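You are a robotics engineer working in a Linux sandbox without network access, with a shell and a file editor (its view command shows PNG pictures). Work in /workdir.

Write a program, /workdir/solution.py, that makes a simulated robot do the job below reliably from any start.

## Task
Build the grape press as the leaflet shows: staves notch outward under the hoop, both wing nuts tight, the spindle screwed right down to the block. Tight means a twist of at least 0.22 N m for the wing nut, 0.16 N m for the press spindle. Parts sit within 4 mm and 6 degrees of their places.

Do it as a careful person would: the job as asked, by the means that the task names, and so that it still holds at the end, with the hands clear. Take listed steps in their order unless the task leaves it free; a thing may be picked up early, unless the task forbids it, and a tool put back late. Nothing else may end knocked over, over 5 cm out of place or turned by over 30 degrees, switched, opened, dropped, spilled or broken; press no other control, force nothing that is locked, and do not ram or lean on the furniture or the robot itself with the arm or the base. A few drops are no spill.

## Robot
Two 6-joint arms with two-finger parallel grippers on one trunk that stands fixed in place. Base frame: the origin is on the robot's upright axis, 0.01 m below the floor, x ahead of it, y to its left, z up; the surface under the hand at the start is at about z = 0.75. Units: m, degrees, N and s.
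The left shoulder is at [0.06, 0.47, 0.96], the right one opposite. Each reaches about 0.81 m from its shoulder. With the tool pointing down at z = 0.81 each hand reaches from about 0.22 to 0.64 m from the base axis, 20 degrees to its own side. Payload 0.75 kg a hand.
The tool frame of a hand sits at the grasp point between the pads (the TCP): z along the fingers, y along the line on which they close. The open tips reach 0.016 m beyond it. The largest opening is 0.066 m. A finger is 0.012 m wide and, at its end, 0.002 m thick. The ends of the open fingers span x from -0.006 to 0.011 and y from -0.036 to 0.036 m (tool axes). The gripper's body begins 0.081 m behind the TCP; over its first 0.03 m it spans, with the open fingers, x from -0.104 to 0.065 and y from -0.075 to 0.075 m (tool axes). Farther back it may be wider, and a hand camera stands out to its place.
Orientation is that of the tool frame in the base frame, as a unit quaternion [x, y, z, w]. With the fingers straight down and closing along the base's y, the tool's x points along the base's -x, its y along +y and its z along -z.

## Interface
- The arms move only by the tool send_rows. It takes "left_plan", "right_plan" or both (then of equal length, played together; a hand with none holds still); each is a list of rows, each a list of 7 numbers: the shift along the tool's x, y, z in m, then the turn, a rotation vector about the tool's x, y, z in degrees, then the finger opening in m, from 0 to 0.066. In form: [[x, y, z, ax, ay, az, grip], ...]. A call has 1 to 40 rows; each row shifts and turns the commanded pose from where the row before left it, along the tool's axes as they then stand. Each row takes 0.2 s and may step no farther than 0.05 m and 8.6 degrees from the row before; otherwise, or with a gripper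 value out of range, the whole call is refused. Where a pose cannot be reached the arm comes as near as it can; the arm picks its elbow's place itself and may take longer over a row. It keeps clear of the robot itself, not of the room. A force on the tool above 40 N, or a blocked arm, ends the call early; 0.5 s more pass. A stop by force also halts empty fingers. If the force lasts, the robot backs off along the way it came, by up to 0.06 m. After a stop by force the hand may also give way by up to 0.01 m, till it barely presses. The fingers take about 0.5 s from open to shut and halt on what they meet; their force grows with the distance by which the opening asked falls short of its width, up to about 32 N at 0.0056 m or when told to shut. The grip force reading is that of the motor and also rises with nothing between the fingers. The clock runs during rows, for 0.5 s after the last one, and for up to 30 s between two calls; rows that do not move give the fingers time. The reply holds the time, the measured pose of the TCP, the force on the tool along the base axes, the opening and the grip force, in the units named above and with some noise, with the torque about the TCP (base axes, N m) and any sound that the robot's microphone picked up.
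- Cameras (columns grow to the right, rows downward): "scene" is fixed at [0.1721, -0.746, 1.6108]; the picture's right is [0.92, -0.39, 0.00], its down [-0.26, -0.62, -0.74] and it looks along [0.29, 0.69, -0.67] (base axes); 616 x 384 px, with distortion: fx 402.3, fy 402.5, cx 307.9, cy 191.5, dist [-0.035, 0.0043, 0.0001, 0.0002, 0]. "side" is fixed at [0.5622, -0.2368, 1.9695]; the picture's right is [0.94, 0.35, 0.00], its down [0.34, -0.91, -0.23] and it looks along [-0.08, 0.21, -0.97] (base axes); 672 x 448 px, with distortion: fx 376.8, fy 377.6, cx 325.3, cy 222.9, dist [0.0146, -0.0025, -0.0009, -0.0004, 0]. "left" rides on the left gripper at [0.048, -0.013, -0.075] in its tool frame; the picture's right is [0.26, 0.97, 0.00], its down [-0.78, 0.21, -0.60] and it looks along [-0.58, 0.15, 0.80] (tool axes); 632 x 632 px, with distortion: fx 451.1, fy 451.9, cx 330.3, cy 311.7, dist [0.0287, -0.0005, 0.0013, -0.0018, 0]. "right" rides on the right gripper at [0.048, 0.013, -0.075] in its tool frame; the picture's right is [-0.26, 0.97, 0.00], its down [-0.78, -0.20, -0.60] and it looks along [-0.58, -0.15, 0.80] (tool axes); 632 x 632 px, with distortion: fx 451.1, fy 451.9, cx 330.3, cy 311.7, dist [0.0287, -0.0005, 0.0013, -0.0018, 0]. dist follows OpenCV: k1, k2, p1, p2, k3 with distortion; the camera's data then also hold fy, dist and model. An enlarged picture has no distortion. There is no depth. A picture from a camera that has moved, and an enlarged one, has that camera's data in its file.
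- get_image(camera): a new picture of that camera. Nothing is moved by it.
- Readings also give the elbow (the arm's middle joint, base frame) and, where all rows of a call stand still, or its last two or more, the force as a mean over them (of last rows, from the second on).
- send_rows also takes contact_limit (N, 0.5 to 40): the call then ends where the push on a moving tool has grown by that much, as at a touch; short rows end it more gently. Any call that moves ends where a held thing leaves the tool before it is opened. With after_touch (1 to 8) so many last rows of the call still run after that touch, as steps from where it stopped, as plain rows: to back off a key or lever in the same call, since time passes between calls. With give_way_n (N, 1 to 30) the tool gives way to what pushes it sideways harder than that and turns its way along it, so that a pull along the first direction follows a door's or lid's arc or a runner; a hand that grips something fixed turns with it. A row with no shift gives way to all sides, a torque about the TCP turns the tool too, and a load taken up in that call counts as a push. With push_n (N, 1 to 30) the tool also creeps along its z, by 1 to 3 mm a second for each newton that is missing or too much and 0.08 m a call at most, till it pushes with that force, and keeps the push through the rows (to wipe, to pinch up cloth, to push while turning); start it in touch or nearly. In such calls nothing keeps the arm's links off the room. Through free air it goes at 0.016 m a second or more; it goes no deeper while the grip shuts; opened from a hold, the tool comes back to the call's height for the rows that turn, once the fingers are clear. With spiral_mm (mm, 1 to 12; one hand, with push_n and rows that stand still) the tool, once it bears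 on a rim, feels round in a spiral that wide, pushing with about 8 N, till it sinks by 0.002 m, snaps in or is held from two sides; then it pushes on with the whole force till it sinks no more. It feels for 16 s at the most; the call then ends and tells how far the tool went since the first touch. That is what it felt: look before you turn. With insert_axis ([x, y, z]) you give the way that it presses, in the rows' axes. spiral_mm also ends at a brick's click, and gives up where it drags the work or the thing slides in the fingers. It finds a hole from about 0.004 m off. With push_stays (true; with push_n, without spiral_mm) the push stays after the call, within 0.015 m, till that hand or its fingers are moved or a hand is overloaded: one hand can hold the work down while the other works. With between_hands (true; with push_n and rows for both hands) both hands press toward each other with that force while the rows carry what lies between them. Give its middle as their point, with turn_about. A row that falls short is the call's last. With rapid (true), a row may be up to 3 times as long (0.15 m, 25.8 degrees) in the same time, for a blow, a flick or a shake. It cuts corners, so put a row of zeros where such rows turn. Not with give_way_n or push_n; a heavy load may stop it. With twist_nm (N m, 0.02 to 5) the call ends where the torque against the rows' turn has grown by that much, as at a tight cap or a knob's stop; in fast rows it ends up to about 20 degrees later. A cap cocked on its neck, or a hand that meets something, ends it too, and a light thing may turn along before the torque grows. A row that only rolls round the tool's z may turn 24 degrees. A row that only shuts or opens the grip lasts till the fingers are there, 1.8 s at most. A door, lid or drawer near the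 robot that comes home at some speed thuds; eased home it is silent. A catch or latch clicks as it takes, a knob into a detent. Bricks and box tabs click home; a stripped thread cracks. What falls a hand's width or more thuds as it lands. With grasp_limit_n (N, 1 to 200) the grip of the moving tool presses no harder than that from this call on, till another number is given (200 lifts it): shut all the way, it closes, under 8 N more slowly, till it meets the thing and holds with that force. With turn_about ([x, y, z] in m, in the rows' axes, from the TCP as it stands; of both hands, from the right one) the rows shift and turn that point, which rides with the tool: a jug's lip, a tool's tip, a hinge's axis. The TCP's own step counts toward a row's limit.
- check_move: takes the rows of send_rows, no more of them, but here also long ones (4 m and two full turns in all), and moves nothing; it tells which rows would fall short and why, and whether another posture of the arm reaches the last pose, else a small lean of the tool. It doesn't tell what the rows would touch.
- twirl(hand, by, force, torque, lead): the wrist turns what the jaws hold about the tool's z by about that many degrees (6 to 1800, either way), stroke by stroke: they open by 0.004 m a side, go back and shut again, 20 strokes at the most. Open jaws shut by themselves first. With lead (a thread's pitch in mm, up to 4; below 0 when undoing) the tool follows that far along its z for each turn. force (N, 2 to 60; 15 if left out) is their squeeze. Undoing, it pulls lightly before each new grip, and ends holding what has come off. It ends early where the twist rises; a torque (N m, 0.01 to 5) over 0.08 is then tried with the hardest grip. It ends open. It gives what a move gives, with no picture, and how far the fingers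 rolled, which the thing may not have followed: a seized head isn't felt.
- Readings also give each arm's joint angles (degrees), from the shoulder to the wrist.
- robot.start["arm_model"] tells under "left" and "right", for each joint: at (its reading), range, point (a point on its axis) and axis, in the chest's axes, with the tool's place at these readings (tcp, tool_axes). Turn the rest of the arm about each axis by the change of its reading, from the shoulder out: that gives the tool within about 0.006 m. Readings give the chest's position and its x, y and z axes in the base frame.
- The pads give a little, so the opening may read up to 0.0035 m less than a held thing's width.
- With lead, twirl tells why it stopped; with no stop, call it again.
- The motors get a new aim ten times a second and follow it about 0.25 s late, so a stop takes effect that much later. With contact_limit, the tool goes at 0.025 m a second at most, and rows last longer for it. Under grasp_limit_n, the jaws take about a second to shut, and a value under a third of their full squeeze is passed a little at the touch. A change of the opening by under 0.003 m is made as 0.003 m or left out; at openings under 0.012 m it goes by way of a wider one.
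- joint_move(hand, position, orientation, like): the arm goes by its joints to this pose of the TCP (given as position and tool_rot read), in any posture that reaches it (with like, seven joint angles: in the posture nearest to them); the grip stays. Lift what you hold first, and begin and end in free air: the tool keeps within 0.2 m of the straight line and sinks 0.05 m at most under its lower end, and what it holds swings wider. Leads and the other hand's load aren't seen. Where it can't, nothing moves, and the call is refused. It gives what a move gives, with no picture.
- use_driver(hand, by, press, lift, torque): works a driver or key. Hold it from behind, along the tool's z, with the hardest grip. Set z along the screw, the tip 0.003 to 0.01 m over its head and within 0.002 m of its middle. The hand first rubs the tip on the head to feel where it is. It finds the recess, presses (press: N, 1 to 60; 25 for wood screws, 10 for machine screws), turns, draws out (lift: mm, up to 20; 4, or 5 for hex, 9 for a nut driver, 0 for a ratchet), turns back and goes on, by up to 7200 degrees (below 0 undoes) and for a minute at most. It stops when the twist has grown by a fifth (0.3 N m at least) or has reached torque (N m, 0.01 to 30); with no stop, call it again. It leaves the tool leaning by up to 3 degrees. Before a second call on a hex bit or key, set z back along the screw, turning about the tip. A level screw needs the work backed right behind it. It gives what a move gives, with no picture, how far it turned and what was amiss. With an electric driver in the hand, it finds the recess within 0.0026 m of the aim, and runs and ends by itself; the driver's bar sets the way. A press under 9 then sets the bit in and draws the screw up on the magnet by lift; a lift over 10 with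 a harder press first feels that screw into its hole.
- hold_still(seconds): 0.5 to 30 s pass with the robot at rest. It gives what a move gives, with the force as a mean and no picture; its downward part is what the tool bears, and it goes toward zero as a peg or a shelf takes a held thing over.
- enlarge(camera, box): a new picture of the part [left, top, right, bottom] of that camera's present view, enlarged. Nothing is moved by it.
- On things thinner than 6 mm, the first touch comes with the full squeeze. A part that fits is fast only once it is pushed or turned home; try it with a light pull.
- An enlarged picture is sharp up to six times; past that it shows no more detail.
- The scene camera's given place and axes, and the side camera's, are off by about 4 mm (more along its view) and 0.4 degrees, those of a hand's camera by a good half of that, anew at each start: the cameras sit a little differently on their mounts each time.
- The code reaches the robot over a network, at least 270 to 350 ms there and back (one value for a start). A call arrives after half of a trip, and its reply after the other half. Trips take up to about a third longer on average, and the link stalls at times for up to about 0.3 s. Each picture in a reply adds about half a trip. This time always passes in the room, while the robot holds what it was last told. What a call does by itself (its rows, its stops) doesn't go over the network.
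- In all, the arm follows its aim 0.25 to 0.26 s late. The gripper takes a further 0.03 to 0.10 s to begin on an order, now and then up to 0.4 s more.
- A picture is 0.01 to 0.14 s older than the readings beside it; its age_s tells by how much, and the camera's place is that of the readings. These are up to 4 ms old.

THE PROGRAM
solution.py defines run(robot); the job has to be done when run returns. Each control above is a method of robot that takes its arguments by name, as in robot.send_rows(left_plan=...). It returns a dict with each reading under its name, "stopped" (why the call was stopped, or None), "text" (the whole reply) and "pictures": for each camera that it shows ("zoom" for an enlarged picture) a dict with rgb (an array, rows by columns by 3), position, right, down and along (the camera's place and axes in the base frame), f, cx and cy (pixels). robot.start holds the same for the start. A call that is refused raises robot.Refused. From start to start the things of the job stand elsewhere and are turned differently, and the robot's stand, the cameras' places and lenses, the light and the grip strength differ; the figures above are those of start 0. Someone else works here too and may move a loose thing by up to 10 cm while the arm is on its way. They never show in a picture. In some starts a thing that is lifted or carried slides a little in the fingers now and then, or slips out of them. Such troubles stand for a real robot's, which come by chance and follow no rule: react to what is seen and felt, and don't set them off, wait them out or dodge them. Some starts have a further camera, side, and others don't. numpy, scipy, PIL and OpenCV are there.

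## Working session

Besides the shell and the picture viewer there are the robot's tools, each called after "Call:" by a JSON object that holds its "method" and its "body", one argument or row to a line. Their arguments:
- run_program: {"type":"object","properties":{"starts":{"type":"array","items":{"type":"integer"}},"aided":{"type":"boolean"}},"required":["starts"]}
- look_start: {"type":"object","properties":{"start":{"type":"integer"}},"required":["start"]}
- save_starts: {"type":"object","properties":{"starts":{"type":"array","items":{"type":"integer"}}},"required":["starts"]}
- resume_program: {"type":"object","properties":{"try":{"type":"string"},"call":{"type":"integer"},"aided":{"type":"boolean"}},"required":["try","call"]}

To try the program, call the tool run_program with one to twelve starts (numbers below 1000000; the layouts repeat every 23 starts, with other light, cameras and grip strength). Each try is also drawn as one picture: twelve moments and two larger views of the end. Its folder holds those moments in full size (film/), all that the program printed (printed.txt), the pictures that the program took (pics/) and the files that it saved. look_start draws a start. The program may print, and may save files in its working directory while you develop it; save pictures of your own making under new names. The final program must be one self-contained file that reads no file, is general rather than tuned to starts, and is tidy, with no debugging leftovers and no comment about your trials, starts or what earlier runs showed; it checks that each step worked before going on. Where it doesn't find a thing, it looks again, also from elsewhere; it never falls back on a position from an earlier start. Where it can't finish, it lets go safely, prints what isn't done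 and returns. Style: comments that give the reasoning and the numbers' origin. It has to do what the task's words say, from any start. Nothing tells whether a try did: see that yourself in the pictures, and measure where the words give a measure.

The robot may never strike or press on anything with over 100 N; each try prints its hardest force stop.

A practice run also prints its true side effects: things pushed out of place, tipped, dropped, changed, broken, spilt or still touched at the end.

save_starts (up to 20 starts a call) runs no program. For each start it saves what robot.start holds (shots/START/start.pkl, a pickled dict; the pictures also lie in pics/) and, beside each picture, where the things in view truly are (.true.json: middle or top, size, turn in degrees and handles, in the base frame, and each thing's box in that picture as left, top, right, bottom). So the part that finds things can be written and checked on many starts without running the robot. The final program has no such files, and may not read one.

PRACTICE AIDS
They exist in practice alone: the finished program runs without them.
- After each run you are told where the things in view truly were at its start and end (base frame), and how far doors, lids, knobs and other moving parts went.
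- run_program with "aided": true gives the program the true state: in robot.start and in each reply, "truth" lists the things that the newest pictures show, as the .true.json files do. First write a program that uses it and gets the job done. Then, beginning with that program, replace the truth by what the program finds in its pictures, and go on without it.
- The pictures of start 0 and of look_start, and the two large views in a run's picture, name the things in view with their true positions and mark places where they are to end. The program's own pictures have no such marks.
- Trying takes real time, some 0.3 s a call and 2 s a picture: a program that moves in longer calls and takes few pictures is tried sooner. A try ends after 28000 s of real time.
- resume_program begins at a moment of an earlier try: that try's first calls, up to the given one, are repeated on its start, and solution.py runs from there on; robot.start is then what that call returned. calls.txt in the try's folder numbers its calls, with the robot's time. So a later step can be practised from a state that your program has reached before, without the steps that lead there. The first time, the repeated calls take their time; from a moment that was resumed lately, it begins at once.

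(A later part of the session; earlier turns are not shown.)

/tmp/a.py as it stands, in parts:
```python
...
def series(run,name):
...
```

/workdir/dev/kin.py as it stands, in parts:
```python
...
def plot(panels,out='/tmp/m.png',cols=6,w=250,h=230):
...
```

```bash
cd /workdir && cat src/p4_plan.py src/p5_find.py src/p6_job.py
```

```text
# ---------------------------------------------------------------------------------------------
# Planning. Costs have no unit: about 1 is "a little awkward", infinite is "can't be done".
# ---------------------------------------------------------------------------------------------

AMPLE = 25  # room enough for fast moves, in which the soft arm is off its path by up to 15 mm
RUNG = 15  # between the heights of a way up
REGRASP_COST = 8
STEPS_UP = shift(np.outer([0, 25], Z))  # the hand comes and goes from straight above
# Dots stand farther apart behind the fingertips, and a wrong angle tells more there.
HAND_SLACK = np.clip(0.07 * (16 - hand_dots(0)[:, 2]), 0, 6)


def room(points, things, slack=0):
    """For each thing (row) and each set of points (column), their distance, up to AMPLE."""
    out = np.full((len(things), len(points)), float(AMPLE))
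    points, slack = np.float32(points), np.broadcast_to(slack, points.shape[:2])
    low, high = points.min((0, 1)), points.max((0, 1))
    for gaps, thing in zip(out, things):
        mesh = thing.kind.mesh
        if norm(thing.middle - np.clip(thing.middle, low, high)) < mesh.radius + AMPLE:
            local = apply(np.float32(inv(thing.pose)), points)
            near = (abs(local - np.float32(mesh.middle)) < np.ptp(mesh.corners, axis=0) / 2 + AMPLE).all(-1)
            apart = np.min([distance(solid, *local[near].T) for solid in thing.kind.solids], 0)
            if thing.kind is STAVE and thing.seat is not None:
                apart += 4  # loose in its pocket, its top gives way by that much to a fingertip
            np.minimum.at(gaps, np.nonzero(near)[0], apart - slack[near])
    return out


def strain(joints, give=0):
    """The cost of postures near a straight elbow or wrist, or near the end of the wrist's roll."""
    excess = [(60 - joints[..., 2]) / 12, (35 - joints[..., 4]) / 12, (abs(joints[..., 5]) - 145) / 15]
    return np.where(in_reach(joints, give), (np.maximum(excess, 0) ** 2).sum(0), np.inf)


def crowding(gap):
    return np.where(gap > 1, (5 / np.maximum(gap, 1)) ** 2, np.inf)


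def grasp_cost(arm, tools, give=0):
    """The cost of pinching from above with a level closing line, obstacles aside."""
    cost = np.full(tools.shape[:-2], np.inf)
    fair = (tools[..., 2, 2] < -0.1 + 0.02 * give) & (abs(tools[..., 2, 1]) < 0.14 + 0.02 * give)
    if fair.any():
        # The camera sees a held thing best from below the fingers, with the tool leaning by some 30 degrees.
        tilt = np.degrees(np.arctan2(-tools[fair][:, 2, 0], -tools[fair][:, 2, 2]))
        cost[fair] = strain(arm.solve(tools[fair]), give) + ((tilt - 30) / 35) ** 2
    return cost


def grasps_of(kind):
    """Tool poses in a thing's frame, all round each pinch, and their widths."""
    tools, widths = [], []
    for (point, line, width), sign in itertools.product(kind.pinches, (1, -1)):
        tools.append(aimed(point, heading(sign * line) - 90, np.arange(-180, 180, 10)))
        widths += [width] * len(tools[-1])
    return np.concatenate(tools), np.array(widths)


def way_up(arm, tool, foot=TIP):
    """Joint readings that take a point of the tool, the foot of what it holds, straight up rung by rung.

    Where the elbow would have to straighten, the tool leans back about that point instead: a degree
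    gains some 4 mm. High up, where that no longer helps, the shoulder alone lifts on.
    """
    wrist = apply(tool, np.negative(LINKS[5]))
    shoulder = arm.shoulder + arm.faults[:3]
    leans = turn(np.outer(np.arange(0, 25, 0.25), apply(yaw(heading(wrist - shoulder)), -Y)), apply(tool, foot))
    rises = np.arange(20)[:, None] * RUNG * Z
    near = norm(apply(leans, wrist) + rises[:, None] - shoulder, axis=2) < max(587, norm(wrist - shoulder) + 2)
    joints = arm.solve(shift(rises) @ leans[near.argmax(1)] @ tool)
    last = int(np.cumprod((near.any(1) & in_reach(joints, 8))[1:]).sum())
    joints[last:] = joints[last]
    joints[last:, 1] -= np.arange(20 - last) * np.degrees(RUNG / norm(place_of(tool) - shoulder))
    return joints


# One carry: the tool's pose in the thing's frame, the pinch's width, where the thing is to go,
# and the number of that goal (None for a spot on the table).
Carry = namedtuple('Carry', 'cost arm grasp width target goal')


class Scene:
    """What stands where, and which moves that leaves."""

    def __init__(self, arms, base):
        self.arms, self.base, self.things = arms, base, [base]
        self.table = base.pose[2, 3]

    def others(self, *left_out):
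        held = [arm.held for arm in self.arms]
        return [thing for thing in self.things if thing not in left_out and thing not in held]

    def bodies(self, *left_out):
        return [thing.body for thing in self.others(*left_out)]

    def leeway(self, arm, joints):
        """For each posture, the room round forearm, open hand and what it holds."""
        frames = arm.frames(joints)
        dots = [hand_dots(arm.gap), apply(arm.in_hand, arm.held.kind.dots)] if arm.held else [hand_dots(WIDE_OPEN)]
        points = np.concatenate([apply(frames[5], np.concatenate(dots)), apply(frames[2], LINK_DOTS)], 1)
        return np.minimum(room(points, self.others()).min(0), points[..., 2].min(1) - self.table)

    def route(self, arm, tool):
        """Joint readings that take the arm to a tool pose: up as far as needed, across, and down."""
        up, down = (way_up(arm, end, place_of(arm.in_hand) if arm.held else TIP) for end in (arm.tool, tool))
        # Along the way the arm needs to be no freer than it ever gets above its ends.
        free = [self.leeway(arm, way) for way in (up, down)]
        needed = min(AMPLE, *(gaps.max() for gaps in free)) - 2
        first, last = (np.flatnonzero(gaps > needed)[::2] for gaps in free)
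        for i, j in sorted(itertools.product(first, last), key=lambda pair: sum(pair) + max(pair)):
            across = sweep([up[i], down[j]], arm)
            if self.leeway(arm, np.linspace(up[i], down[j], 2 * len(across))).min() > needed - 1:
                return np.concatenate([up[1:i + 1], across, down[:j][::-1]])
        return np.concatenate([up[1:], sweep([up[-1], PARKED, down[-1]], arm), down[-2::-1]])

    def obstacle_cost(self, arm, grasp, opening, kind, pose, others):
        points = apply(STEPS_UP @ pose @ grasp, hand_dots(min(opening, WIDE_OPEN)))
        own = room(points, [Thing(kind, pose)], HAND_SLACK / 2).min()
        if min(own, (points[0, :, 2] - HAND_SLACK).min() - self.table) < -0.5:
            return np.inf
        return float(crowding(room(points, others, HAND_SLACK).min()))

    def spots(self, thing):
        """Poses on free patches of the table, within easy reach, in which a thing can be set down."""
        places = np.array([(x, y, self.table + 10) for x in range(290, 600, 30) for y in range(-420, 421, 30)])
        size = norm(thing.kind.mesh.corners[:, :2], axis=1).max() + (25 if thing.kind is SPINDLE else 0)
        disc = np.concatenate([apply(yaw(np.arange(0, 360, 15)), r * X) for r in np.linspace(5, size + 30, 5)])
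        gaps = [room(places[:, None] + rings, self.others(thing)).min(0) for rings in (disc * size / (size + 30), disc)]
        reach = norm([places - arm.shoulder for arm in self.arms], axis=2)
        cost = crowding(gaps[0] / 3) + crowding(gaps[1] + 30) * 50 + np.maximum(240 + size - places[:, 0], 0) / 10
        chosen = []
        for wanted in (reach.max(0), reach[0], reach[1]) * 2:  # handy for both arms, for the left, for the right
            best = np.argmin(cost + ((wanted - 480) / 80) ** 2)
            if np.isfinite(cost[best]):
                chosen.append(places[best] - 10 * Z)
            cost = np.where(norm(places - places[best], axis=1) < 70, np.inf, cost)
        rests = [thing.kind.rests[0]]
        if thing.rest is not None and abs(lean(thing.rest) - lean(rests[0])) > 45 and thing.kind is not SPINDLE:
            rests.append(thing.rest)
        turns = yaw(np.arange(0, 360 if lean(np.array(rests)).max() > 10 else thing.kind.period or 1, 15))
        return np.array([shift(place) @ way @ rest for place in chosen for way in turns for rest in rests]
                        ).reshape(-1, 4, 4)

    def plan(self, thing, goals, goal_costs=0, limit=np.inf):
        """The first carry of the cheapest way to get a thing to one of the goals, or None.

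        Costs start out without obstacles; those of the best way are filled in until it stays the best.
        """
        others = self.others(thing)
        holder = next((arm for arm in self.arms if arm.held is thing), None)
        grasps, widths = grasps_of(thing.kind)
        if holder:  # the grasp it has counts as one more, and may go a little past the limits
            grasps, widths = np.concatenate([grasps, inv(holder.in_hand)[None]]), np.r_[widths, holder.gap]
        first_spot = 1 + len(goals)
        best = None
        for regrasp in (False, True):
            if regrasp and limit < REGRASP_COST + np.min(goal_costs):
                break
            poses = np.concatenate([thing.pose[None], goals] + ([self.spots(thing)] if regrasp else []))
            cost = np.stack([grasp_cost(arm, poses[:, None] @ grasps) for arm in self.arms], 1)  # pose, arm, grasp
            if holder:
                cost[0], cost[..., -1] = np.inf, np.inf
                cost[:, self.arms.index(holder), -1] = np.r_[0, grasp_cost(holder, poses[1:] @ grasps[-1], 6)]
            cost[1:first_spot] += np.reshape(goal_costs, (-1, 1, 1))
            checked = {(0, self.arms.index(holder), len(grasps) - 1)} if holder else set()
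            while True:
                last = cost[1:first_spot].min(0)
                onward = np.r_[np.inf, np.zeros(len(goals)), REGRASP_COST + (cost[first_spot:] + last).min((1, 2))]
                total = cost[0] + cost + onward[:, None, None]
                stop, arm, grasp = np.unravel_index(total.argmin(), total.shape)
                if total.min() >= limit:
                    break
                nodes = [(0, arm, grasp), (stop, arm, grasp)]
                if stop >= first_spot:
                    second = np.unravel_index((cost[stop] + last).argmin(), last.shape)
                    nodes += [(stop, *second), (1 + cost[1:first_spot, second[0], second[1]].argmin(), *second)]
                if checked.issuperset(nodes):
                    limit = total.min()
                    best = Carry(limit, self.arms[arm], grasps[grasp], widths[grasp], poses[stop],
                                 stop - 1 if stop < first_spot else None)
                    break
                for node in set(nodes) - checked:
                    opening = widths[node[2]] + (LET_GO if 0 < node[0] < first_spot else STRADDLE)
                    cost[node] += self.obstacle_cost(self.arms[node[1]], grasps[node[2]], opening, thing.kind,
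                                                     poses[node[0]], others)
                    checked.add(node)
        return best

    def pocket_costs(self, pockets):
        """For each set of filled pockets (as bits), the least cost of filling the rest.

        Staves that are in get in the hand's way at the other pockets, so the order matters.
        """
        staves = [Thing(STAVE, pocket, pocket) for pocket in pockets]
        fixed = [thing for thing in self.things if thing.kind is not STAVE]
        grasps, widths = grasps_of(STAVE)
        loose = np.array([thing.middle for thing in self.things if thing.kind is STAVE])
        filled = (np.arange(256)[:, None] >> np.arange(8)) % 2 == 1
        step = np.full((256, 8), 1000.0)
        for arm, (k, stave) in itertools.product(self.arms, enumerate(staves)):
            # An arm that is far from the staves has to be handed each one.
            fetch = REGRASP_COST * np.mean(norm(loose - arm.shoulder, axis=1) > 700) / 2
            costs = fetch + grasp_cost(arm, stave.pose @ grasps)
            for g in np.flatnonzero(np.isfinite(costs)):
                points = apply(STEPS_UP @ stave.pose @ grasps[g], hand_dots(widths[g] + LET_GO))
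                gaps = room(points, staves + fixed, HAND_SLACK).min(1)
                gap = np.minimum(np.where(filled, gaps[:8], AMPLE).min(1), gaps[8:].min())
                step[:, k] = np.minimum(step[:, k], costs[g] + crowding(gap))
        rest = np.zeros(256)
        for bits in range(254, -1, -1):
            rest[bits] = min(step[bits, k] + rest[bits | 1 << k] for k in np.flatnonzero(~filled[bits]))
        return rest

    def viewpoints(self, arm, body, near):
        """Tool poses from which the hand's camera sees a body, the closest to it and to a posture first."""
        mesh, pose = body
        point = apply(pose, mesh.middle)
        ways = heading(point - arm.shoulder) + np.arange(-160, 161, 20)
        away, way, tilt = (a.ravel() for a in np.meshgrid([0, 40, 90, 160], ways, np.arange(-10, 71, 10)))
        tools = gazing(arm, point, max(140, 2.2 * mesh.radius + 50) + away, way, tilt)
        joints = arm.solve(tools)
        cost = strain(joints) / 2 + away / 50 + ((tilt - 25) / 30) ** 2 + abs(joints - near).max(1) / 40
        ends = np.linspace(0, 0.9, 10)[:, None]
        for k in np.argsort(cost)[:np.isfinite(cost).sum()]:
            sight = point + (place_of(tools[k] @ arm.mount) - point) * (1 - ends)
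            blockers = [thing for thing in self.others() if thing.seat is None and norm(thing.middle - point) > 20]
            if self.leeway(arm, joints[k:k + 1])[0] >= AMPLE - 1 and room(sight[None], blockers).min(initial=9) > 5:
                yield tools[k]


def gazing(arm, point, away, way, tilt):
    """Tool poses with a point so far from the camera, in the upper half of its picture, clear of the fingers."""
    seen = apply(arm.mount, np.multiply.outer(away, [0, -0.27, 0.96]))
    return aimed(point, way, tilt) @ shift(TIP - seen)


# ---------------------------------------------------------------------------------------------
# Finding the press, calibrating the arms on it, and finding the parts
# ---------------------------------------------------------------------------------------------

SEEN = 0.33  # the support from which a fit counts


def level(pose, height):
    return shift([*place_of(pose)[:2], height]) @ yaw(heading(pose[:3, 0]))


class Lookout:
    """Builds the scene from pictures and keeps it up to date."""

    def __init__(self, robot):
        self.robot = robot
        self.arms = [Arm(robot, name) for name in ('left', 'right')]
        self.fixed = [name for name in ('side', 'scene') if name in robot.start['pictures']]
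        self.fixes = {name: np.eye(4) for name in self.fixed}  # from a fixed camera's given pose to its true one
        self.scene = None

    def go(self, arm, tool, opening=None):
        """Take an arm to a tool pose, with the other one out of the way."""
        for other in self.arms:
            if other is not arm:
                self.park(other)
        self.drive(arm, tool, opening)

    def drive(self, arm, tool, opening=None):
        for _ in range(4):  # near a straight elbow, the joints' friction alone can stop a call
            if arm.travel(self.scene.route(arm, tool), opening):
                return
        raise Trouble(f'the {arm.name} arm keeps being stopped ({arm.stopped})')

    def park(self, arm):
        if abs(arm.joints - PARKED).max() > 8:
            self.drive(arm, arm.frames(PARKED)[5])

    def picture(self, camera):
        view = View(self.robot.get_image(camera=camera)['pictures'][camera])
        view.pose = self.fixes[camera] @ view.pose
        return view

    def enlarged(self, camera, point, width):
        """A fixed camera's picture of a patch so wide round a point, or None if that is out of its view."""
        whole = View(self.robot.start['pictures'][camera])
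        whole.pose = self.fixes[camera] @ whole.pose
        centre = whole.project(point)
        if (abs(centre - whole.size / 2) > whole.size / 2).any():
            return None
        share = np.clip(width * whole.f / norm(point - place_of(whole.pose)) / whole.size.min(), 1 / 6, 1)
        half = share * whole.size / 2
        centre = np.clip(centre, half, whole.size - half)
        view = View(self.robot.enlarge(camera=camera, box=np.int32(np.r_[centre - half, centre + half]).tolist())
                    ['pictures']['zoom'])
        view.pose = self.fixes[camera] @ view.pose
        return view

    def find_base(self):
        for arm in self.arms:
            arm.travel(sweep([arm.joints, PARKED], arm))
            arm.jump(PARKED)
        guess = shift([540, 0, 745])  # before the robot, on a table at about 0.75 m, spout towards it
        fit = locate([self.picture(camera) for camera in self.fixed], [(BASE.mesh, guess)], guess,
                     [200, 260, 0, 0, 0, 25], [200, 200, 8, 0.2, 0.2, 25], tries=12)
        pose = fit.move @ guess
        self.scene = Scene(self.arms, Thing(BASE, level(pose, np.clip(pose[2, 3], 720, 770))))
        self.middle = self.scene.base.pose @ shift(80 * Z)
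        for camera in self.fixed:
            view = self.enlarged(camera, place_of(self.middle), 330)
            fit = locate([view], [self.scene.base.body], self.middle, [20, 20, 0, 0, 0, 3], [15, 15, 15, 0.6, 0.6, 2])
            self.fixes[camera] = inv(fit.move)

    def calibrate(self, arm):
        """Look at the press base from postures as unlike each other as can be had high above the table."""
        base = self.scene.base
        point = apply(base.pose, TRAY_TOP * Z)
        away, way, tilt, roll = (a.ravel() for a in np.meshgrid(
            [270, 350, 430], heading(point - arm.shoulder) + np.arange(-50, 51, 25), [25, 40, 55, 70], [0, -70, 70, 150]))
        tools = gazing(arm, point, away, way, tilt)
        sight = point - place_of(tools @ arm.mount)
        tools = turn(sight * (roll / away)[:, None], point) @ tools
        joints = arm.solve(tools)
        dots = apply(inv(base.pose) @ tools, hand_dots(WIDE_OPEN))
        # 50 mm over the studs and short of the leaflet: the uncalibrated hand may be 25 mm off.
        joints = joints[(strain(joints) < 1) & (dots[..., 2].min(1) > STUD_TOP + 50) & (dots[..., 0].max(1) < 90)]
        chosen = [joints[abs(joints[:, [3, 5]]).sum(1).argmin()]]
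        while len(chosen) < 9:
            unlike = norm((joints[:, None] - chosen) * [3, 2, 1.5, 1, 1.5, 0.6], axis=2).min(1)
            chosen.append(joints[unlike.argmax()])
        views = []
        while chosen:
            joints = chosen.pop(abs(np.array(chosen) - arm.joints).max(1).argmin())
            self.go(arm, arm.frames(joints)[5], WIDE_OPEN if len(chosen) % 2 else 50)
            views.append(arm.look())
            span = np.array([0, 0, 25, 10, 10, 9]) * (1 if len(arm.sightings) < 4 else 0.4)
            fit = locate(views[-1:], [base.body], views[-1].pose, span, [30, 30, 30, 9, 9, 9], tries=5)
            fit = refine(views[-1:], [base.body], self.middle, [50] * 6, move=fit.move, reaches=(2,))
            if fit.support > 0.45:
                arm.sight(views[-1], fit, self.middle)
                arm.calibrate()
        if len(arm.sightings) < 5 or np.median(arm.calibrate()) > 4:
            raise Trouble(f'the {arm.name} arm could not be calibrated on the press base')
        return views


# ---------------------------------------------------------------------------------------------
# Taking and placing
# ---------------------------------------------------------------------------------------------

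def above(pose, height):
    return shift(height * Z) @ pose


class Handler(Lookout):
    """Takes parts and puts them down."""

    def inspect(self, arm, thing, near, span):
        """Look at a thing from close by and correct its pose. False if it is not there."""
        for tool in itertools.islice(self.scene.viewpoints(arm, thing.body, near), 0, 12, 6):
            self.go(arm, tool, WIDE_OPEN)
            fit = locate([arm.look()], [thing.body], shift(thing.middle), [span, span, 0, 0, 0, span],
                         [span, span, 0.7, 0.2, 0.2, span], self.scene.bodies(thing))
            if fit.support > SEEN and fit.count > 25:
                thing.pose = fit.move @ thing.pose
                return True
        return False

    def take(self, thing, carry):
        arm = carry.arm
        self.go(arm, above(thing.pose @ carry.grasp, 30), carry.width + STRADDLE)
        arm.settle(above(thing.pose @ carry.grasp, 26), within=(2, 4))
        arm.settle(thing.pose @ carry.grasp, within=(1, 1))
        fit = locate([arm.look()], [thing.body], shift(apply(arm.tool, TIP)), [3, 3, 0, 0, 0, 3],
                     [1, 1, 0.5, 0.2, 0.2, 1], self.scene.bodies(thing))
        thing.pose = fit.move @ thing.pose
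        arm.settle(thing.pose @ carry.grasp, within=(0.8, 0.8))
        arm.grip(0)
        arm.held, arm.in_hand = thing, inv(arm.tool) @ thing.pose
        arm.travel(way_up(arm, arm.tool, place_of(arm.in_hand))[1:4])
        return self.check_hold(arm)

    def check_hold(self, arm, view=None):
        thing = arm.held
        pose = arm.tool @ arm.in_hand
        fit = locate([view or arm.look()], [(thing.kind.mesh, pose)], arm.tool @ shift(TIP), [4, 0, 4, 3, 8, 3],
                     [3, 1, 3, 3, 8, 3])
        arm.in_hand = inv(arm.tool) @ fit.move @ pose
        return fit.support > SEEN

    def resight(self, arm, view):
        others = self.scene.bodies(self.scene.base) + ([(arm.held.kind.mesh, arm.tool @ arm.in_hand)] if arm.held else [])
        fit = locate([view], [self.scene.base.body], self.middle, [0] * 6, [1, 1, 1, 0.3, 0.3, 0.3], others)
        if fit.support > 0.45 and fit.count > 60:
            arm.sight(view, fit, self.middle)
            arm.calibrate()

    def release(self, arm):
        thing = arm.held
        thing.pose = arm.tool @ arm.in_hand
        arm.grip(arm.gap + LET_GO)
        arm.held = None
        arm.travel(way_up(arm, arm.tool)[1:4])
```

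```bash
cd /workdir && cat dev/build.py dev/ed.py dev/tools.py dev/x1.py dev/x2.py dev/off.py dev/mont.py; cat /tmp/a.py /tmp/b.py /tmp/c.py
```

```text
import sys,glob
src=''.join(open(f).read() for f in sorted(glob.glob('/workdir/src/p*.py')))
open('/workdir/dev/core.py','w').write(src)
for f in sys.argv[1:]: src+='\n\n'+open('/workdir/dev/'+f+'.py').read()
open('/workdir/solution.py','w').write(src)
compile(src,'solution.py','exec')
def sub(f,a,b,n=1):
    import glob
    f=glob.glob('/workdir/src/'+f+'*.py')[0] if '/' not in f else f
    s=open(f).read();assert s.count(a)>=1 and (n==0 or s.count(a)==n),(f,s.count(a),a[:80]);open(f,'w').write(s.replace(a,b))
def between(f,a,z,b):
    "replace from the start of a up to (not including) z"
    import glob
    f=glob.glob('/workdir/src/'+f+'*.py')[0] if '/' not in f else f
    s=open(f).read();assert s.count(a)==1,(f,s.count(a),a);i=s.index(a);j=s.index(z,i+1) if z else len(s);open(f,'w').write(s[:i]+b+s[j:])
# ---- development layer: logging and overlays ----
import pickle, time, os, sys, traceback
np.set_printoptions(suppress=True,linewidth=200,precision=1)
LOG=[];T0=time.time();STATE={'n':0,'clock':0,'truth':[],'k':0}
class Rec:
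    def __init__(s,robot):
        s.r=robot;s.start=robot.start;s.Refused=robot.Refused;LOG.append(('start',{},dict(robot.start),0));STATE['truth']=robot.start.get('truth',[])
    def __getattr__(s,n):
        if n.startswith('_'): raise AttributeError(n)
        def f(**k):
            r=getattr(s.r,n)(**k);STATE['n']+=1;STATE['clock']=r.get('clock',STATE['clock']);STATE['last']=r
            if r.get('truth'): STATE['truth']=r['truth']
            q=dict(r);q['pictures']={c:{a:b for a,b in p.items() if a!='rgb'} for c,p in r['pictures'].items()}
            LOG.append((n,k,q,STATE['n']))
            extra=[l for l in r['text'].split('\n') if not l.startswith(('clock','left_','right_','left joints','right joints','chest','taken'))]
            if extra and n not in('get_image','enlarge'): say('  !',n,' | '.join(extra)[:400])
            return r
        return f
def say(*a):
    with open('trace.txt','a') as f: print(f"[{STATE['n']} {STATE['clock']:.0f}s]",*a,file=f)
def draw(v,bodies,others=(),col=(0,255,0),im=None):
    if im is None: im=v.rgb.copy()
    if len(bodies):
        p,n=v.outline(bodies,others,4)
        for u in v.project(p): im[int(round(u[1])),int(round(u[0]))]=col
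    return im
def snap(tag,views,bodies=(),others=()):
    STATE['k']+=1
    for i,v in enumerate(views): cv2.imwrite(f"d{STATE['n']:04d}_{STATE['k']:03d}_{tag}{i}.jpg",draw(v,bodies,others)[...,::-1],[cv2.IMWRITE_JPEG_QUALITY,92,cv2.IMWRITE_JPEG_SAMPLING_FACTOR,cv2.IMWRITE_JPEG_SAMPLING_FACTOR_444])
_locate=locate
def locate(views,bodies,frame,span,doubt,others=(),**k):
    f=_locate(views,bodies,frame,span,doubt,others,**k);tag=sys._getframe(1).f_code.co_name
    if tag not in QUIET:
        say('   ',tag,f'sup {f.support:.2f} n {f.count}',untwist(inv(frame)@f.move@frame),'sd',np.sqrt(np.diag(inv(f.sureness+np.diag(1/np.square(doubt,dtype=float))))))
        snap(tag,views,[(m,f.move@p) for m,p in bodies],others)
    return f
QUIET=set()
KINDS={k.name:k for k in(BASE,PLATE,STAVE,HOOP,BLOCK,BEAM,NUT,SPINDLE)}
def truth_things(job):
    for t in LOG[0][2]['truth']:
        k=KINDS.get(t['name'])
        if k:
            th=Thing(k,shift([t['centre'][0]*1000,t['centre'][1]*1000,job.scene.table])@yaw(t['yaw']+(90 if k in(HOOP,BEAM) else 0))@k.rests[0]);th.rest=k.rests[0];job.scene.things.append(th)
def save(job,tag):
    T=job.scene.things
    d=dict(things=[{**t.__dict__,'kind':t.kind.name} for t in T],arms=[{**{k:v for k,v in a.__dict__.items() if k!='robot'},'held':T.index(a.held) if a.held else None} for a in job.arms],
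           job={k:v for k,v in job.__dict__.items() if k not in('robot','arms','scene','views')})
    pickle.dump(d,open(f"ck_{STATE['n']}.pkl",'wb'));pickle.dump(LOG,open('log.pkl','wb'));say('CKPT',tag,f'real {time.time()-T0:.0f} cpu {time.process_time():.0f}')
def restore(job,path):
    d=pickle.load(open(path,'rb'));T=[];K={k.name:k for k in globals().values() if isinstance(k,Kind)}
    for t in d['things']:
        th=Thing(K[t['kind']],t['pose']);th.__dict__.update({**t,'kind':K[t['kind']]});T.append(th)
    job.scene=Scene(job.arms,T[0]);job.scene.things=T;job.__dict__.update(d['job'])
    for a,x in zip(job.arms,d['arms']):
        now=a.joints;a.__dict__.update({**x,'held':None if x['held'] is None else T[x['held']]});say('resume diff',now-a.joints);a.joints=now
    STATE['n']=int(path.split('_')[-1][:-4])
def guarded(f):
    def run(robot):
        try: f(Rec(robot))
        except Exception: say(traceback.format_exc());print(traceback.format_exc()[-600:])
        finally: pickle.dump(LOG,open('log.pkl','wb'));say('END',f'real {time.time()-T0:.0f} cpu {time.process_time():.0f}')
    return run
def tr(name,p):
    c=[t for t in STATE['truth'] if t['name']==name]
    if c:
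        t=min(c,key=lambda t:norm(np.array(t['centre'])*1000-p));return t['centre'],t['yaw'],t['tilt'],t['foot_top_z']
def off(arm,target): return untwist(inv(target)@arm.tool@arm.in_hand)
_settle=Arm.settle
def settle(s,tool,point=TIP,**k):
    n=STATE['n'];r=_settle(s,tool,point,**k);say('   settle',r,STATE['n']-n,apply(s.tool,point)-apply(tool,point),'q',s.joints,'drag',s.drag);return r
Arm.settle=settle
def put(job,arm,target,depth):
    foot=lambda:place_of(arm.in_hand)
    job.go(arm,above(target,depth+20)@inv(arm.in_hand))
    for h in(depth+12,depth+3):
        arm.settle(above(target,h)@inv(arm.in_hand),foot(),within=(1,1.5))
        v=arm.look();job.check_hold(arm,v);job.resight(arm,v)
    for c in job.fixed:
        z=job.enlarged(c,place_of(target),100);locate([z],[(arm.held.kind.mesh,arm.tool@arm.in_hand)],target,[0]*6,[1,1,1,1,1,1],job.scene.bodies()+arm.bodies())
    for t in range(4):
        arm.settle(above(target,depth+2)@inv(arm.in_hand),foot(),within=(.4,1))
        arm.follow(arm.line(arm.tool,above(target,depth-5)@inv(arm.in_hand),1.5));say('enter',off(arm,target))
        if off(arm,target)[2]<depth-2 or depth==0: break
    arm.follow(arm.line(arm.tool,above(target,-4)@inv(arm.in_hand),3));say('down',off(arm,target))
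    job.check_hold(arm);say('down',off(arm,target))
def move(job,things,goals,depth,gc=0,keep=False):
    for i in range(4):
        c,th=min(((job.scene.plan(t,goals,gc),t) for t in things),key=lambda x:x[0].cost if x[0] else 1e9);things=[th]
        ok=job.inspect(c.arm,th,c.arm.solve(th.pose@c.grasp),20);c=job.scene.plan(th,goals,gc)
        say('TAKE',th.kind.name,ok,c.arm.name,c.width,apply(c.grasp,TIP),'cost',round(c.cost,1),'goal',c.goal,'at',th.middle,tr(th.kind.name,th.middle))
        ok=job.take(th,c);say('held',ok,'gap',c.arm.gap,LOG[-2][2].get(c.arm.name+'_gripper_force'))
        c=job.scene.plan(th,goals,gc);say('PUT',c.goal,round(c.cost,1),untwist(c.target))
        put(job,c.arm,c.target,0 if c.goal is None else depth)
        if keep and c.goal is not None: return c
        job.release(c.arm);job.inspect(c.arm,th,c.arm.joints,4);say('LEFT',untwist(inv(c.target)@th.pose),tr(th.kind.name,th.middle))
        if c.goal is not None: th.seat=c.target;save(job,th.kind.name);return c
def survey_data(job):
    for c in job.fixed:
        for x in(380,680):
            for y in(-450,-150,150,450): job.enlarged(c,np.array([x,y,job.scene.table+30]),380)
@guarded
def run(robot):
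    job=Handler(robot);job.find_base();survey_data(job);sc=job.scene;P=sc.base.pose
    for a in job.arms: job.calibrate(a);say('cal',a.faults,a.calibrate())
    truth_things(job);save(job,'cal')
    get=lambda k:[t for t in sc.things if t.kind is k and t.seat is None]
    ring=lambda z,step,y=0:P@shift([0,y,z])@yaw(np.arange(0,360,step))
    move(job,get(PLATE),ring(50,15),0)
    pk=P@yaw(np.arange(8)*45)@shift([STAVE_RADIUS,0,32]);rest=sc.pocket_costs(pk);bits=0
    for i in range(3):
        gc=np.array([np.inf if bits>>k&1 else rest[bits|1<<k] for k in range(8)]);gc-=gc.min()
        bits|=1<<move(job,get(STAVE),pk,18,gc).goal
    move(job,get(BLOCK),ring(61,15),30)
    move(job,get(BEAM),ring(COLLAR_TOP,180),27)
@guarded
def run(robot):
    np.set_printoptions(precision=2)
    a=Arm(robot,'right');a.travel(sweep([a.joints,PARKED],a));a.jump(PARKED)
    T=aimed(np.array([60,-470,1000])+apply(yaw(-35.),640*X),-35,35)
    for name,d,rows in(('pitch',.02,15),('pitch',.05,6),('pitch',.3,1),('roll',.5,1),('roll',.5,10),('z',.05,20),('z',.1,10),('z',.25,8),('z',.5,4),('z',1,2),('z',2,1),('z',6,1)):
        a.travel(sweep([a.joints,a.solve(above(T,25))],a));a.travel(a.line(a.tool,T,5));E=[]
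        for i in range(13):
            c=a.solve(a.command);k=np.arange(1,rows+1)[:,None]*d
            cmds=shift(-k*Z)@a.command if name=='z' else a.nominal(c+k*np.eye(6)[4 if name=='pitch' else 5])
            a.send([*cmds,cmds[-1]]);E.append(a.solve(a.command)-a.joints)
        E=np.array(E)[2:];print(name,d,rows,'mean',E.mean(0),'step sd',np.diff(E,axis=0).std(0))
"offline helpers"
import sys,pickle,glob,os,time,json
sys.path.insert(0,'/workdir/dev')
from core import *
import core
from mont import mont
np.set_printoptions(suppress=True,linewidth=200,precision=2)
def draw(v,bodies,others=(),k=1,col=(0,255,0),im=None):
    if im is None:
        im=v.rgb.copy();im[v.free==0,2]|=96;im=cv2.resize(im,None,fx=k,fy=k,interpolation=cv2.INTER_CUBIC)
    if len(bodies):
        p,n=v.outline(bodies,others,4/k)
        for u in (v.project(p)+.5)*k-.5: im[int(round(u[1])),int(round(u[0]))]=col
    return im
def load(run):
    "list of (call, kwargs, state, picture)"
    run='/workdir/runs/'+run
    L=pickle.load(open(run+'/log.pkl','rb'));fs=sorted((f for f in glob.glob(run+'/pics/*.png') if not os.path.basename(f).startswith('000')),key=lambda f:int(os.path.basename(f).split('_')[0]))
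    P=[];last={}
    for n,k,q,i in L:
        last.update(q)
        for c,p in q.get('pictures',{}).items():
            if n=='start': continue
            p.update(file=fs[len(P)],cam=k['camera'],zoom=c=='zoom',state=dict(last),call=i);P.append(p)
    return L,P
def pic(p): return {**p,'rgb':cv2.imread(p['file'])[...,::-1].copy()}
class Fake:
    def __init__(s,start): s.start=start
    def get_image(s,camera): return {'pictures':{camera:pic(s.p)}}
def handview(arm,p):
    arm.robot=Fake(None);arm.robot.p=p;arm.read(p['state']);return arm.look()
class Run:
    "views of a run with the calibration of one of its checkpoints"
    def __init__(s,run,ck=None):
        s.L,s.P=load(run);cks=sorted(glob.glob(f'/workdir/runs/{run}/ck_*.pkl'),key=lambda f:int(f.split('_')[-1][:-4]))
        s.ck=pickle.load(open(cks[-1] if ck is None else f'/workdir/runs/{ck}.pkl' if isinstance(ck,str) else f'/workdir/runs/{run}/ck_{ck}.pkl','rb'))
        st=pickle.load(open('/workdir/shots/0/start.pkl','rb'));s.arms={h:Arm(Fake(st),h) for h in('left','right')}
        for a,x in zip(s.arms.values(),s.ck['arms']): a.faults=x['faults'];a.mount=x['mount'];a.sightings=x['sightings']
        s.base=s.ck['things'][0]['pose'];s.truth=s.L[0][2].get('truth')
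    def view(s,call):
        p=[p for p in s.P if p['call']==call][0]
        if p['cam'] in s.arms and not p['zoom']: return handview(s.arms[p['cam']],p)
        v=View(pic(p));v.pose=s.ck['job']['fixes'][p['cam']]@v.pose;return v
def show(ims,cols=3,w=640,out='/tmp/m.png'):
    ims=[cv2.resize(i,(w,int(i.shape[0]*w/i.shape[1])),interpolation=cv2.INTER_AREA) if i.shape[1]!=w else i for i in ims];rows=[]
    for k in range(0,len(ims),cols):
        r=ims[k:k+cols];h=max(i.shape[0] for i in r);row=np.zeros((h,w*cols,3),np.uint8)
        for j,i in enumerate(r): row[:i.shape[0],j*w:j*w+w]=i
        rows.append(row)
    cv2.imwrite(out,np.vstack(rows)[...,::-1])
def fitparams(make,p,views,reaches=(8,5,3,2,2),sd=None):
    "make(p,k) -> (bodies,others) for view k; Gauss-Newton on edges, by finite differences of nearest edge"
    p=np.array(p,float);p0=p.copy();sd=np.full(len(p),20.) if sd is None else np.array(sd,float)
    def ends(b): return np.concatenate([m.edges[:,:2]@q[:3,:3].T+q[:3,3] for m,q in b])
    for reach in reaches:
        Js=[];os_=[];cs=[]
        for k,v in enumerate(views):
            b,o=make(p,k);pts,n=v.outline(b,o,5)
            if not len(pts): continue
            off,c=v.match(pts,n,reach);E=ends(b);d=E[:,1]-E[:,0]
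            t=np.clip(((pts[:,None]-E[:,0])*d).sum(2)/((d*d).sum(1)+1e-9),0,1);e=norm(E[:,0]+t[...,None]*d-pts[:,None],axis=2).argmin(1);t=t[np.arange(len(e)),e][:,None]
            J=[]
            for i in range(len(p)):
                E2=ends(make(p+np.eye(len(p))[i]*.05,k)[0]);J.append(((v.project(E2[e,0]*(1-t)+E2[e,1]*t)-v.project(E[e,0]*(1-t)+E[e,1]*t))*n).sum(1)/.05)
            Js.append(np.array(J).T);os_.append(off);cs.append(c)
        J,off,c=map(np.concatenate,(Js,os_,cs));s=np.zeros(len(p))
        for _ in range(6):
            m=off-J@s;W=J.T*c/(1+(4*m/reach)**2);s=np.linalg.solve(W@J+np.diag(1/sd**2),W@off-(p-p0)/sd**2)
        p=p+s
    print('sup',np.mean(c*(abs(m)<1)).round(2),'p',p,'sd',np.sqrt(np.diag(inv(W@J+np.diag(1/sd**2)))));return p
import sys
from PIL import Image, ImageDraw
import os
def mont(files,out,cols=3,w=None,label=True):
    ims=[Image.open(f).convert('RGB') if isinstance(f,str) else Image.fromarray(f) for f in files]
    if w: ims=[im.resize((w,int(im.height*w/im.width)),Image.LANCZOS) for im in ims]
    W=max(i.width for i in ims);H=max(i.height for i in ims)
    M=Image.new('RGB',(W*min(cols,len(ims)),H*((len(ims)+cols-1)//cols)))
    for k,im in enumerate(ims):
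        if label and isinstance(files[k],str): ImageDraw.Draw(im).text((3,3),os.path.basename(files[k]),fill=(0,255,255))
        M.paste(im,((k%cols)*W,(k//cols)*H))
    M.save(out)
if __name__=='__main__':
    mont(sys.argv[4:],sys.argv[1],int(sys.argv[2]),int(sys.argv[3]) or None)
import sys;sys.path.insert(0,'/workdir/dev')
from off import *
def series(run,name):
    L,P=load(run);a=Arm(Fake(L[0][2]),name);cmd=a.command;out=[]
    for n,k,q,i in L[1:]:
        if n=='joint_move' and k['hand']==name:
            cmd=shift(np.array(k['position'])*1000);cmd[:3,:3]=Rotation.from_quat(k['orientation']).as_matrix();a.read(q);nr=0
        elif n=='send_rows' and name+'_plan' in k:
            for r in k[name+'_plan']: cmd=cmd@twist(np.array(r[:6])*[1000,1000,1000,1,1,1])
            a.read(q);nr=len(k[name+'_plan'])
            if q['stopped']: cmd=a.nominal(a.joints)
        else: continue
        out.append((i,nr,a.solve(cmd),a.joints.copy(),q[name+'_contact_force'],q[name+'_torque'],q['clock']))
    return out
if __name__=='__main__':
  o=series('012_start13','left')
  for i,nr,c,j,f,t,cl in o:
    if 96<i<135 or 190<i<232: print(i,nr,cl,'c-j',c-j,'j',j,f)
import sys;sys.path.insert(0,'/tmp')
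from a import *
from kin import plot
def tau3(a,j,f):
    F=a.chain(j);p=place_of(F[5]);ax=F[1][:3,1]
    return -np.array([np.cross(-a.side*Z,p),np.cross(ax,p-place_of(F[1])),np.cross(ax,p-place_of(F[2]))])/1000@f
if __name__=='__main__':
  pan=[]
  for run in('013_start0','013_start13'):
    L,P=load(run);a=Arm(Fake(L[0][2]),'right');o=series(run,'right')[3:]
    C=np.array([x[2] for x in o]);J=np.array([x[3] for x in o]);d=np.diff(J,axis=0,prepend=J[:1]);n=np.arange(len(o))
    for k in(0,1,2,4):
        up,dn=d[:,k]>.06,d[:,k]<-.06;st=~up&~dn
        pan.append((f'j{k} c-j',*[(n[m],(C-J)[m,k]) for m in(up,dn,st)]))
    if run[-1]=='0':
      for x in o[70:100]: print(x[0],x[1],'c',x[2][[0,1,2,4]],'j',x[3][[0,1,2,4]],'c-j',(x[2]-x[3])[[0,1,2,4]],tau3(a,x[3],x[4]))
  plot(pan,cols=2,w=900,h=260)
import sys;sys.path.insert(0,'/workdir/dev');sys.path.insert(0,'/tmp')
from plantest import *
def fopp(a,j):
    F=a.chain(j);p=place_of(F[5]);s=place_of(F[1]);e=place_of(F[2]);ax=F[1][...,:3,1]
    J=np.stack([np.cross(Z,p),np.cross(ax,p-s),np.cross(ax,p-e)],-2)/1000
    return norm(np.linalg.solve(J,np.broadcast_to(np.array([0,4,-3.])[:,None],J.shape[:-1]+(1,)))[...,0],axis=-1)
if __name__=='__main__':
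  a=Arm(Fake(st),'left')
  for j,f in(([9.7,54.2,60.5,19.5,41.8,0],'stop'),([48.6,48.6,50.4,-3.8,39.2,16],33),([48.7,51.1,46.5,-3.6,43.7,16],31.6),([54.85,41.45,61.33,-7.79,43.2,21],28),([0,53.4,59.9,45,65,75],25),([16.6,18.8,118.8,-64,30,108],15.4)): print(f,fopp(a,np.array(j,float)))
  for s in sorted(LAY):
    if s>39: continue
    P=LAY[s]['press'];o=[]
    for nm,y,z in(('L',105,203),('R',-105,203),('Sp',0,260),('Sp',0,223)):
        p=apply(P,np.array([0,y,z]));best=[]
        for h in('left','right'):
            a=Arm(Fake(st),h);w=heading(p-a.shoulder)+np.arange(-180,180,5)
            for t in range(0,81,5):
                j=a.solve(aimed(p,w,np.full(len(w),t)));ok=in_reach(j)&(j[:,2]>42)
                run=0;br=(0,0)
                for i,k in enumerate(ok):
                    run=run+1 if k else 0;br=max(br,(run,i))
                if br[0]: best.append((5*br[0]-5,t,h[0],int(norm((p-a.shoulder)[:2])),int(fopp(a,j[br[1]-br[0]+1:br[1]+1]).max()),int(j[br[1]-br[0]+1:br[1]+1,4].min())))
        o.append(f'{nm} {max(best) if best else None}')
    print(s,place_of(P).round(),*o)
```

View /workdir/start0/pics/000_scene.png

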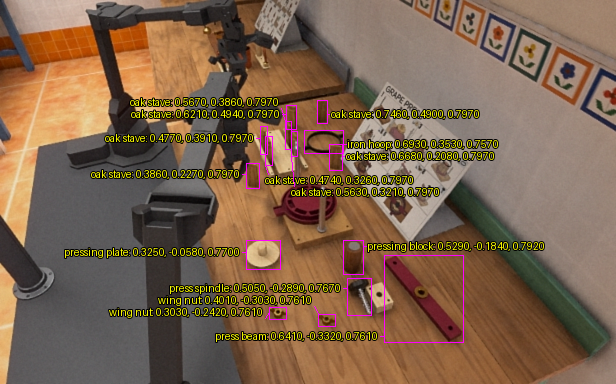

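```bash
cd /workdir && cat runs/014_start0/printed.txt | cut -c1-200; cat > /tmp/d.py <<'E'
import sys;sys.path.insert(0,'/tmp')
from a import *
from kin import plot
o=series('014_start0','right')[2:]
C=np.array([x[2] for x in o]);J=np.array([x[3] for x in o]);n=np.arange(len(o));cl=np.array([x[6] for x in o]);nr=np.array([x[1] for x in o])
pan=[(f'j{k} c-j',(n,(C-J)[:,k])) for k in range(6)]+[('dt-rows',(n[1:],np.diff(cl)-.2*nr[1:]))]
plot(pan,cols=2,w=900,h=240)
E
rm -f /tmp/m.png; OMP_NUM_THREADS=1 python3 /tmp/d.py; grep -n "def plot" -A16 dev/kin.py | tail -5
```

```text
pitch 0.02 15 mean [ 0.02 -1.7  -2.26 -0.23  1.    0.3 ] step sd [0.01 0.1  0.17 0.1  0.26 0.  ]
pitch 0.05 6 mean [-0.05  0.86 -3.9  -0.23  1.97  0.2 ] step sd [0.04 0.04 0.25 0.13 0.44 0.04]
pitch 0.3 1 mean [ 0.05  0.99 -4.08 -0.02  2.18  0.02] step sd [0.03 0.02 0.1  0.12 0.25 0.08]
roll 0.5 1 mean [ 0.03  0.92 -3.6  -0.07  1.7   0.23] step sd [0.01 0.01 0.07 0.13 0.05 0.23]
roll 0.5 10 mean [-0.    0.71 -3.85 -0.15  1.77  0.3 ] step sd [0.02 0.02 0.06 0.1  0.19 0.25]
z 0.05 20 mean [-0.18  0.66 -1.25 -0.06 -0.57 -0.4 ] step sd [0.   0.   0.   0.01 0.   0.  ]
z 0.1 10 mean [ 0.08  0.33 -2.09 -0.46 -0.24  0.45] step sd [0.01 0.02 0.29 0.   0.18 0.  ]
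z 0.25 8 mean [ 0.12  0.82 -1.51 -0.22 -0.55  0.22] step sd [0.02 0.09 0.12 0.03 0.1  0.03]
z 0.5 4 mean [-0.01 -1.02 -0.36 -0.35 -1.02  0.38] step sd [0.02 0.03 0.16 0.03 0.16 0.03]
z 1 2 mean [ 0.08 -1.96  0.38 -0.03 -1.51  0.44] step sd [0.03 0.02 0.28 0.01 0.15 0.06]
z 2 1 mean [-0.08 -1.84  0.22  0.1  -1.2   0.14] step sd [0.01 0.03 0.17 0.03 0.1  0.  ]
z 6 1 mean [-0.08 -0.74  0.1   0.1  -1.14 -0.1 ] step sd [0.01 0.08 0.25 0.   0.17 0.03]
29-        for (x,y),c in zip(series,[(200,0,0),(0,0,220),(0,150,0),(0,140,200),(150,0,150),(0,0,0)]*3):
30-            p=(o+(np.c_[x,y]-lo)/(hi-lo)*[w-20,-(h-38)]).astype(np.int32);cv2.polylines(im,[p],False,(190,190,190))
31-            for a in p: cv2.circle(im,a,2,c,-1)
32-        cv2.putText(im,f'{title} y {lo[1]:.2f}..{hi[1]:.2f}',o+[0,-h+31],0,.42,(0,0,0));cv2.putText(im,f'x {lo[0]:.2f}..{hi[0]:.2f}',o+[60,13],0,.42,(0,0,0))
33-    cv2.imwrite(out,im)
```

```bash
cd /workdir && grep -n "def plot" dev/kin.py; ls -la /tmp/*.png | tail -5
```

```text
25:def plot(panels,out='/tmp/m.png',cols=6,w=250,h=230):
-rw-r--r-- 1 agent agent 2201010 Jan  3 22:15 /tmp/m2.png
-rw-r--r-- 1 agent agent 4255558 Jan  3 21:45 /tmp/sc0.png
-rw-r--r-- 1 agent agent 4392643 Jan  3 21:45 /tmp/sc1.png
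-rw-r--r-- 1 agent agent 5269970 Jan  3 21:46 /tmp/sd0.png
-rw-r--r-- 1 agent agent 5060762 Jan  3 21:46 /tmp/sd1.png
```

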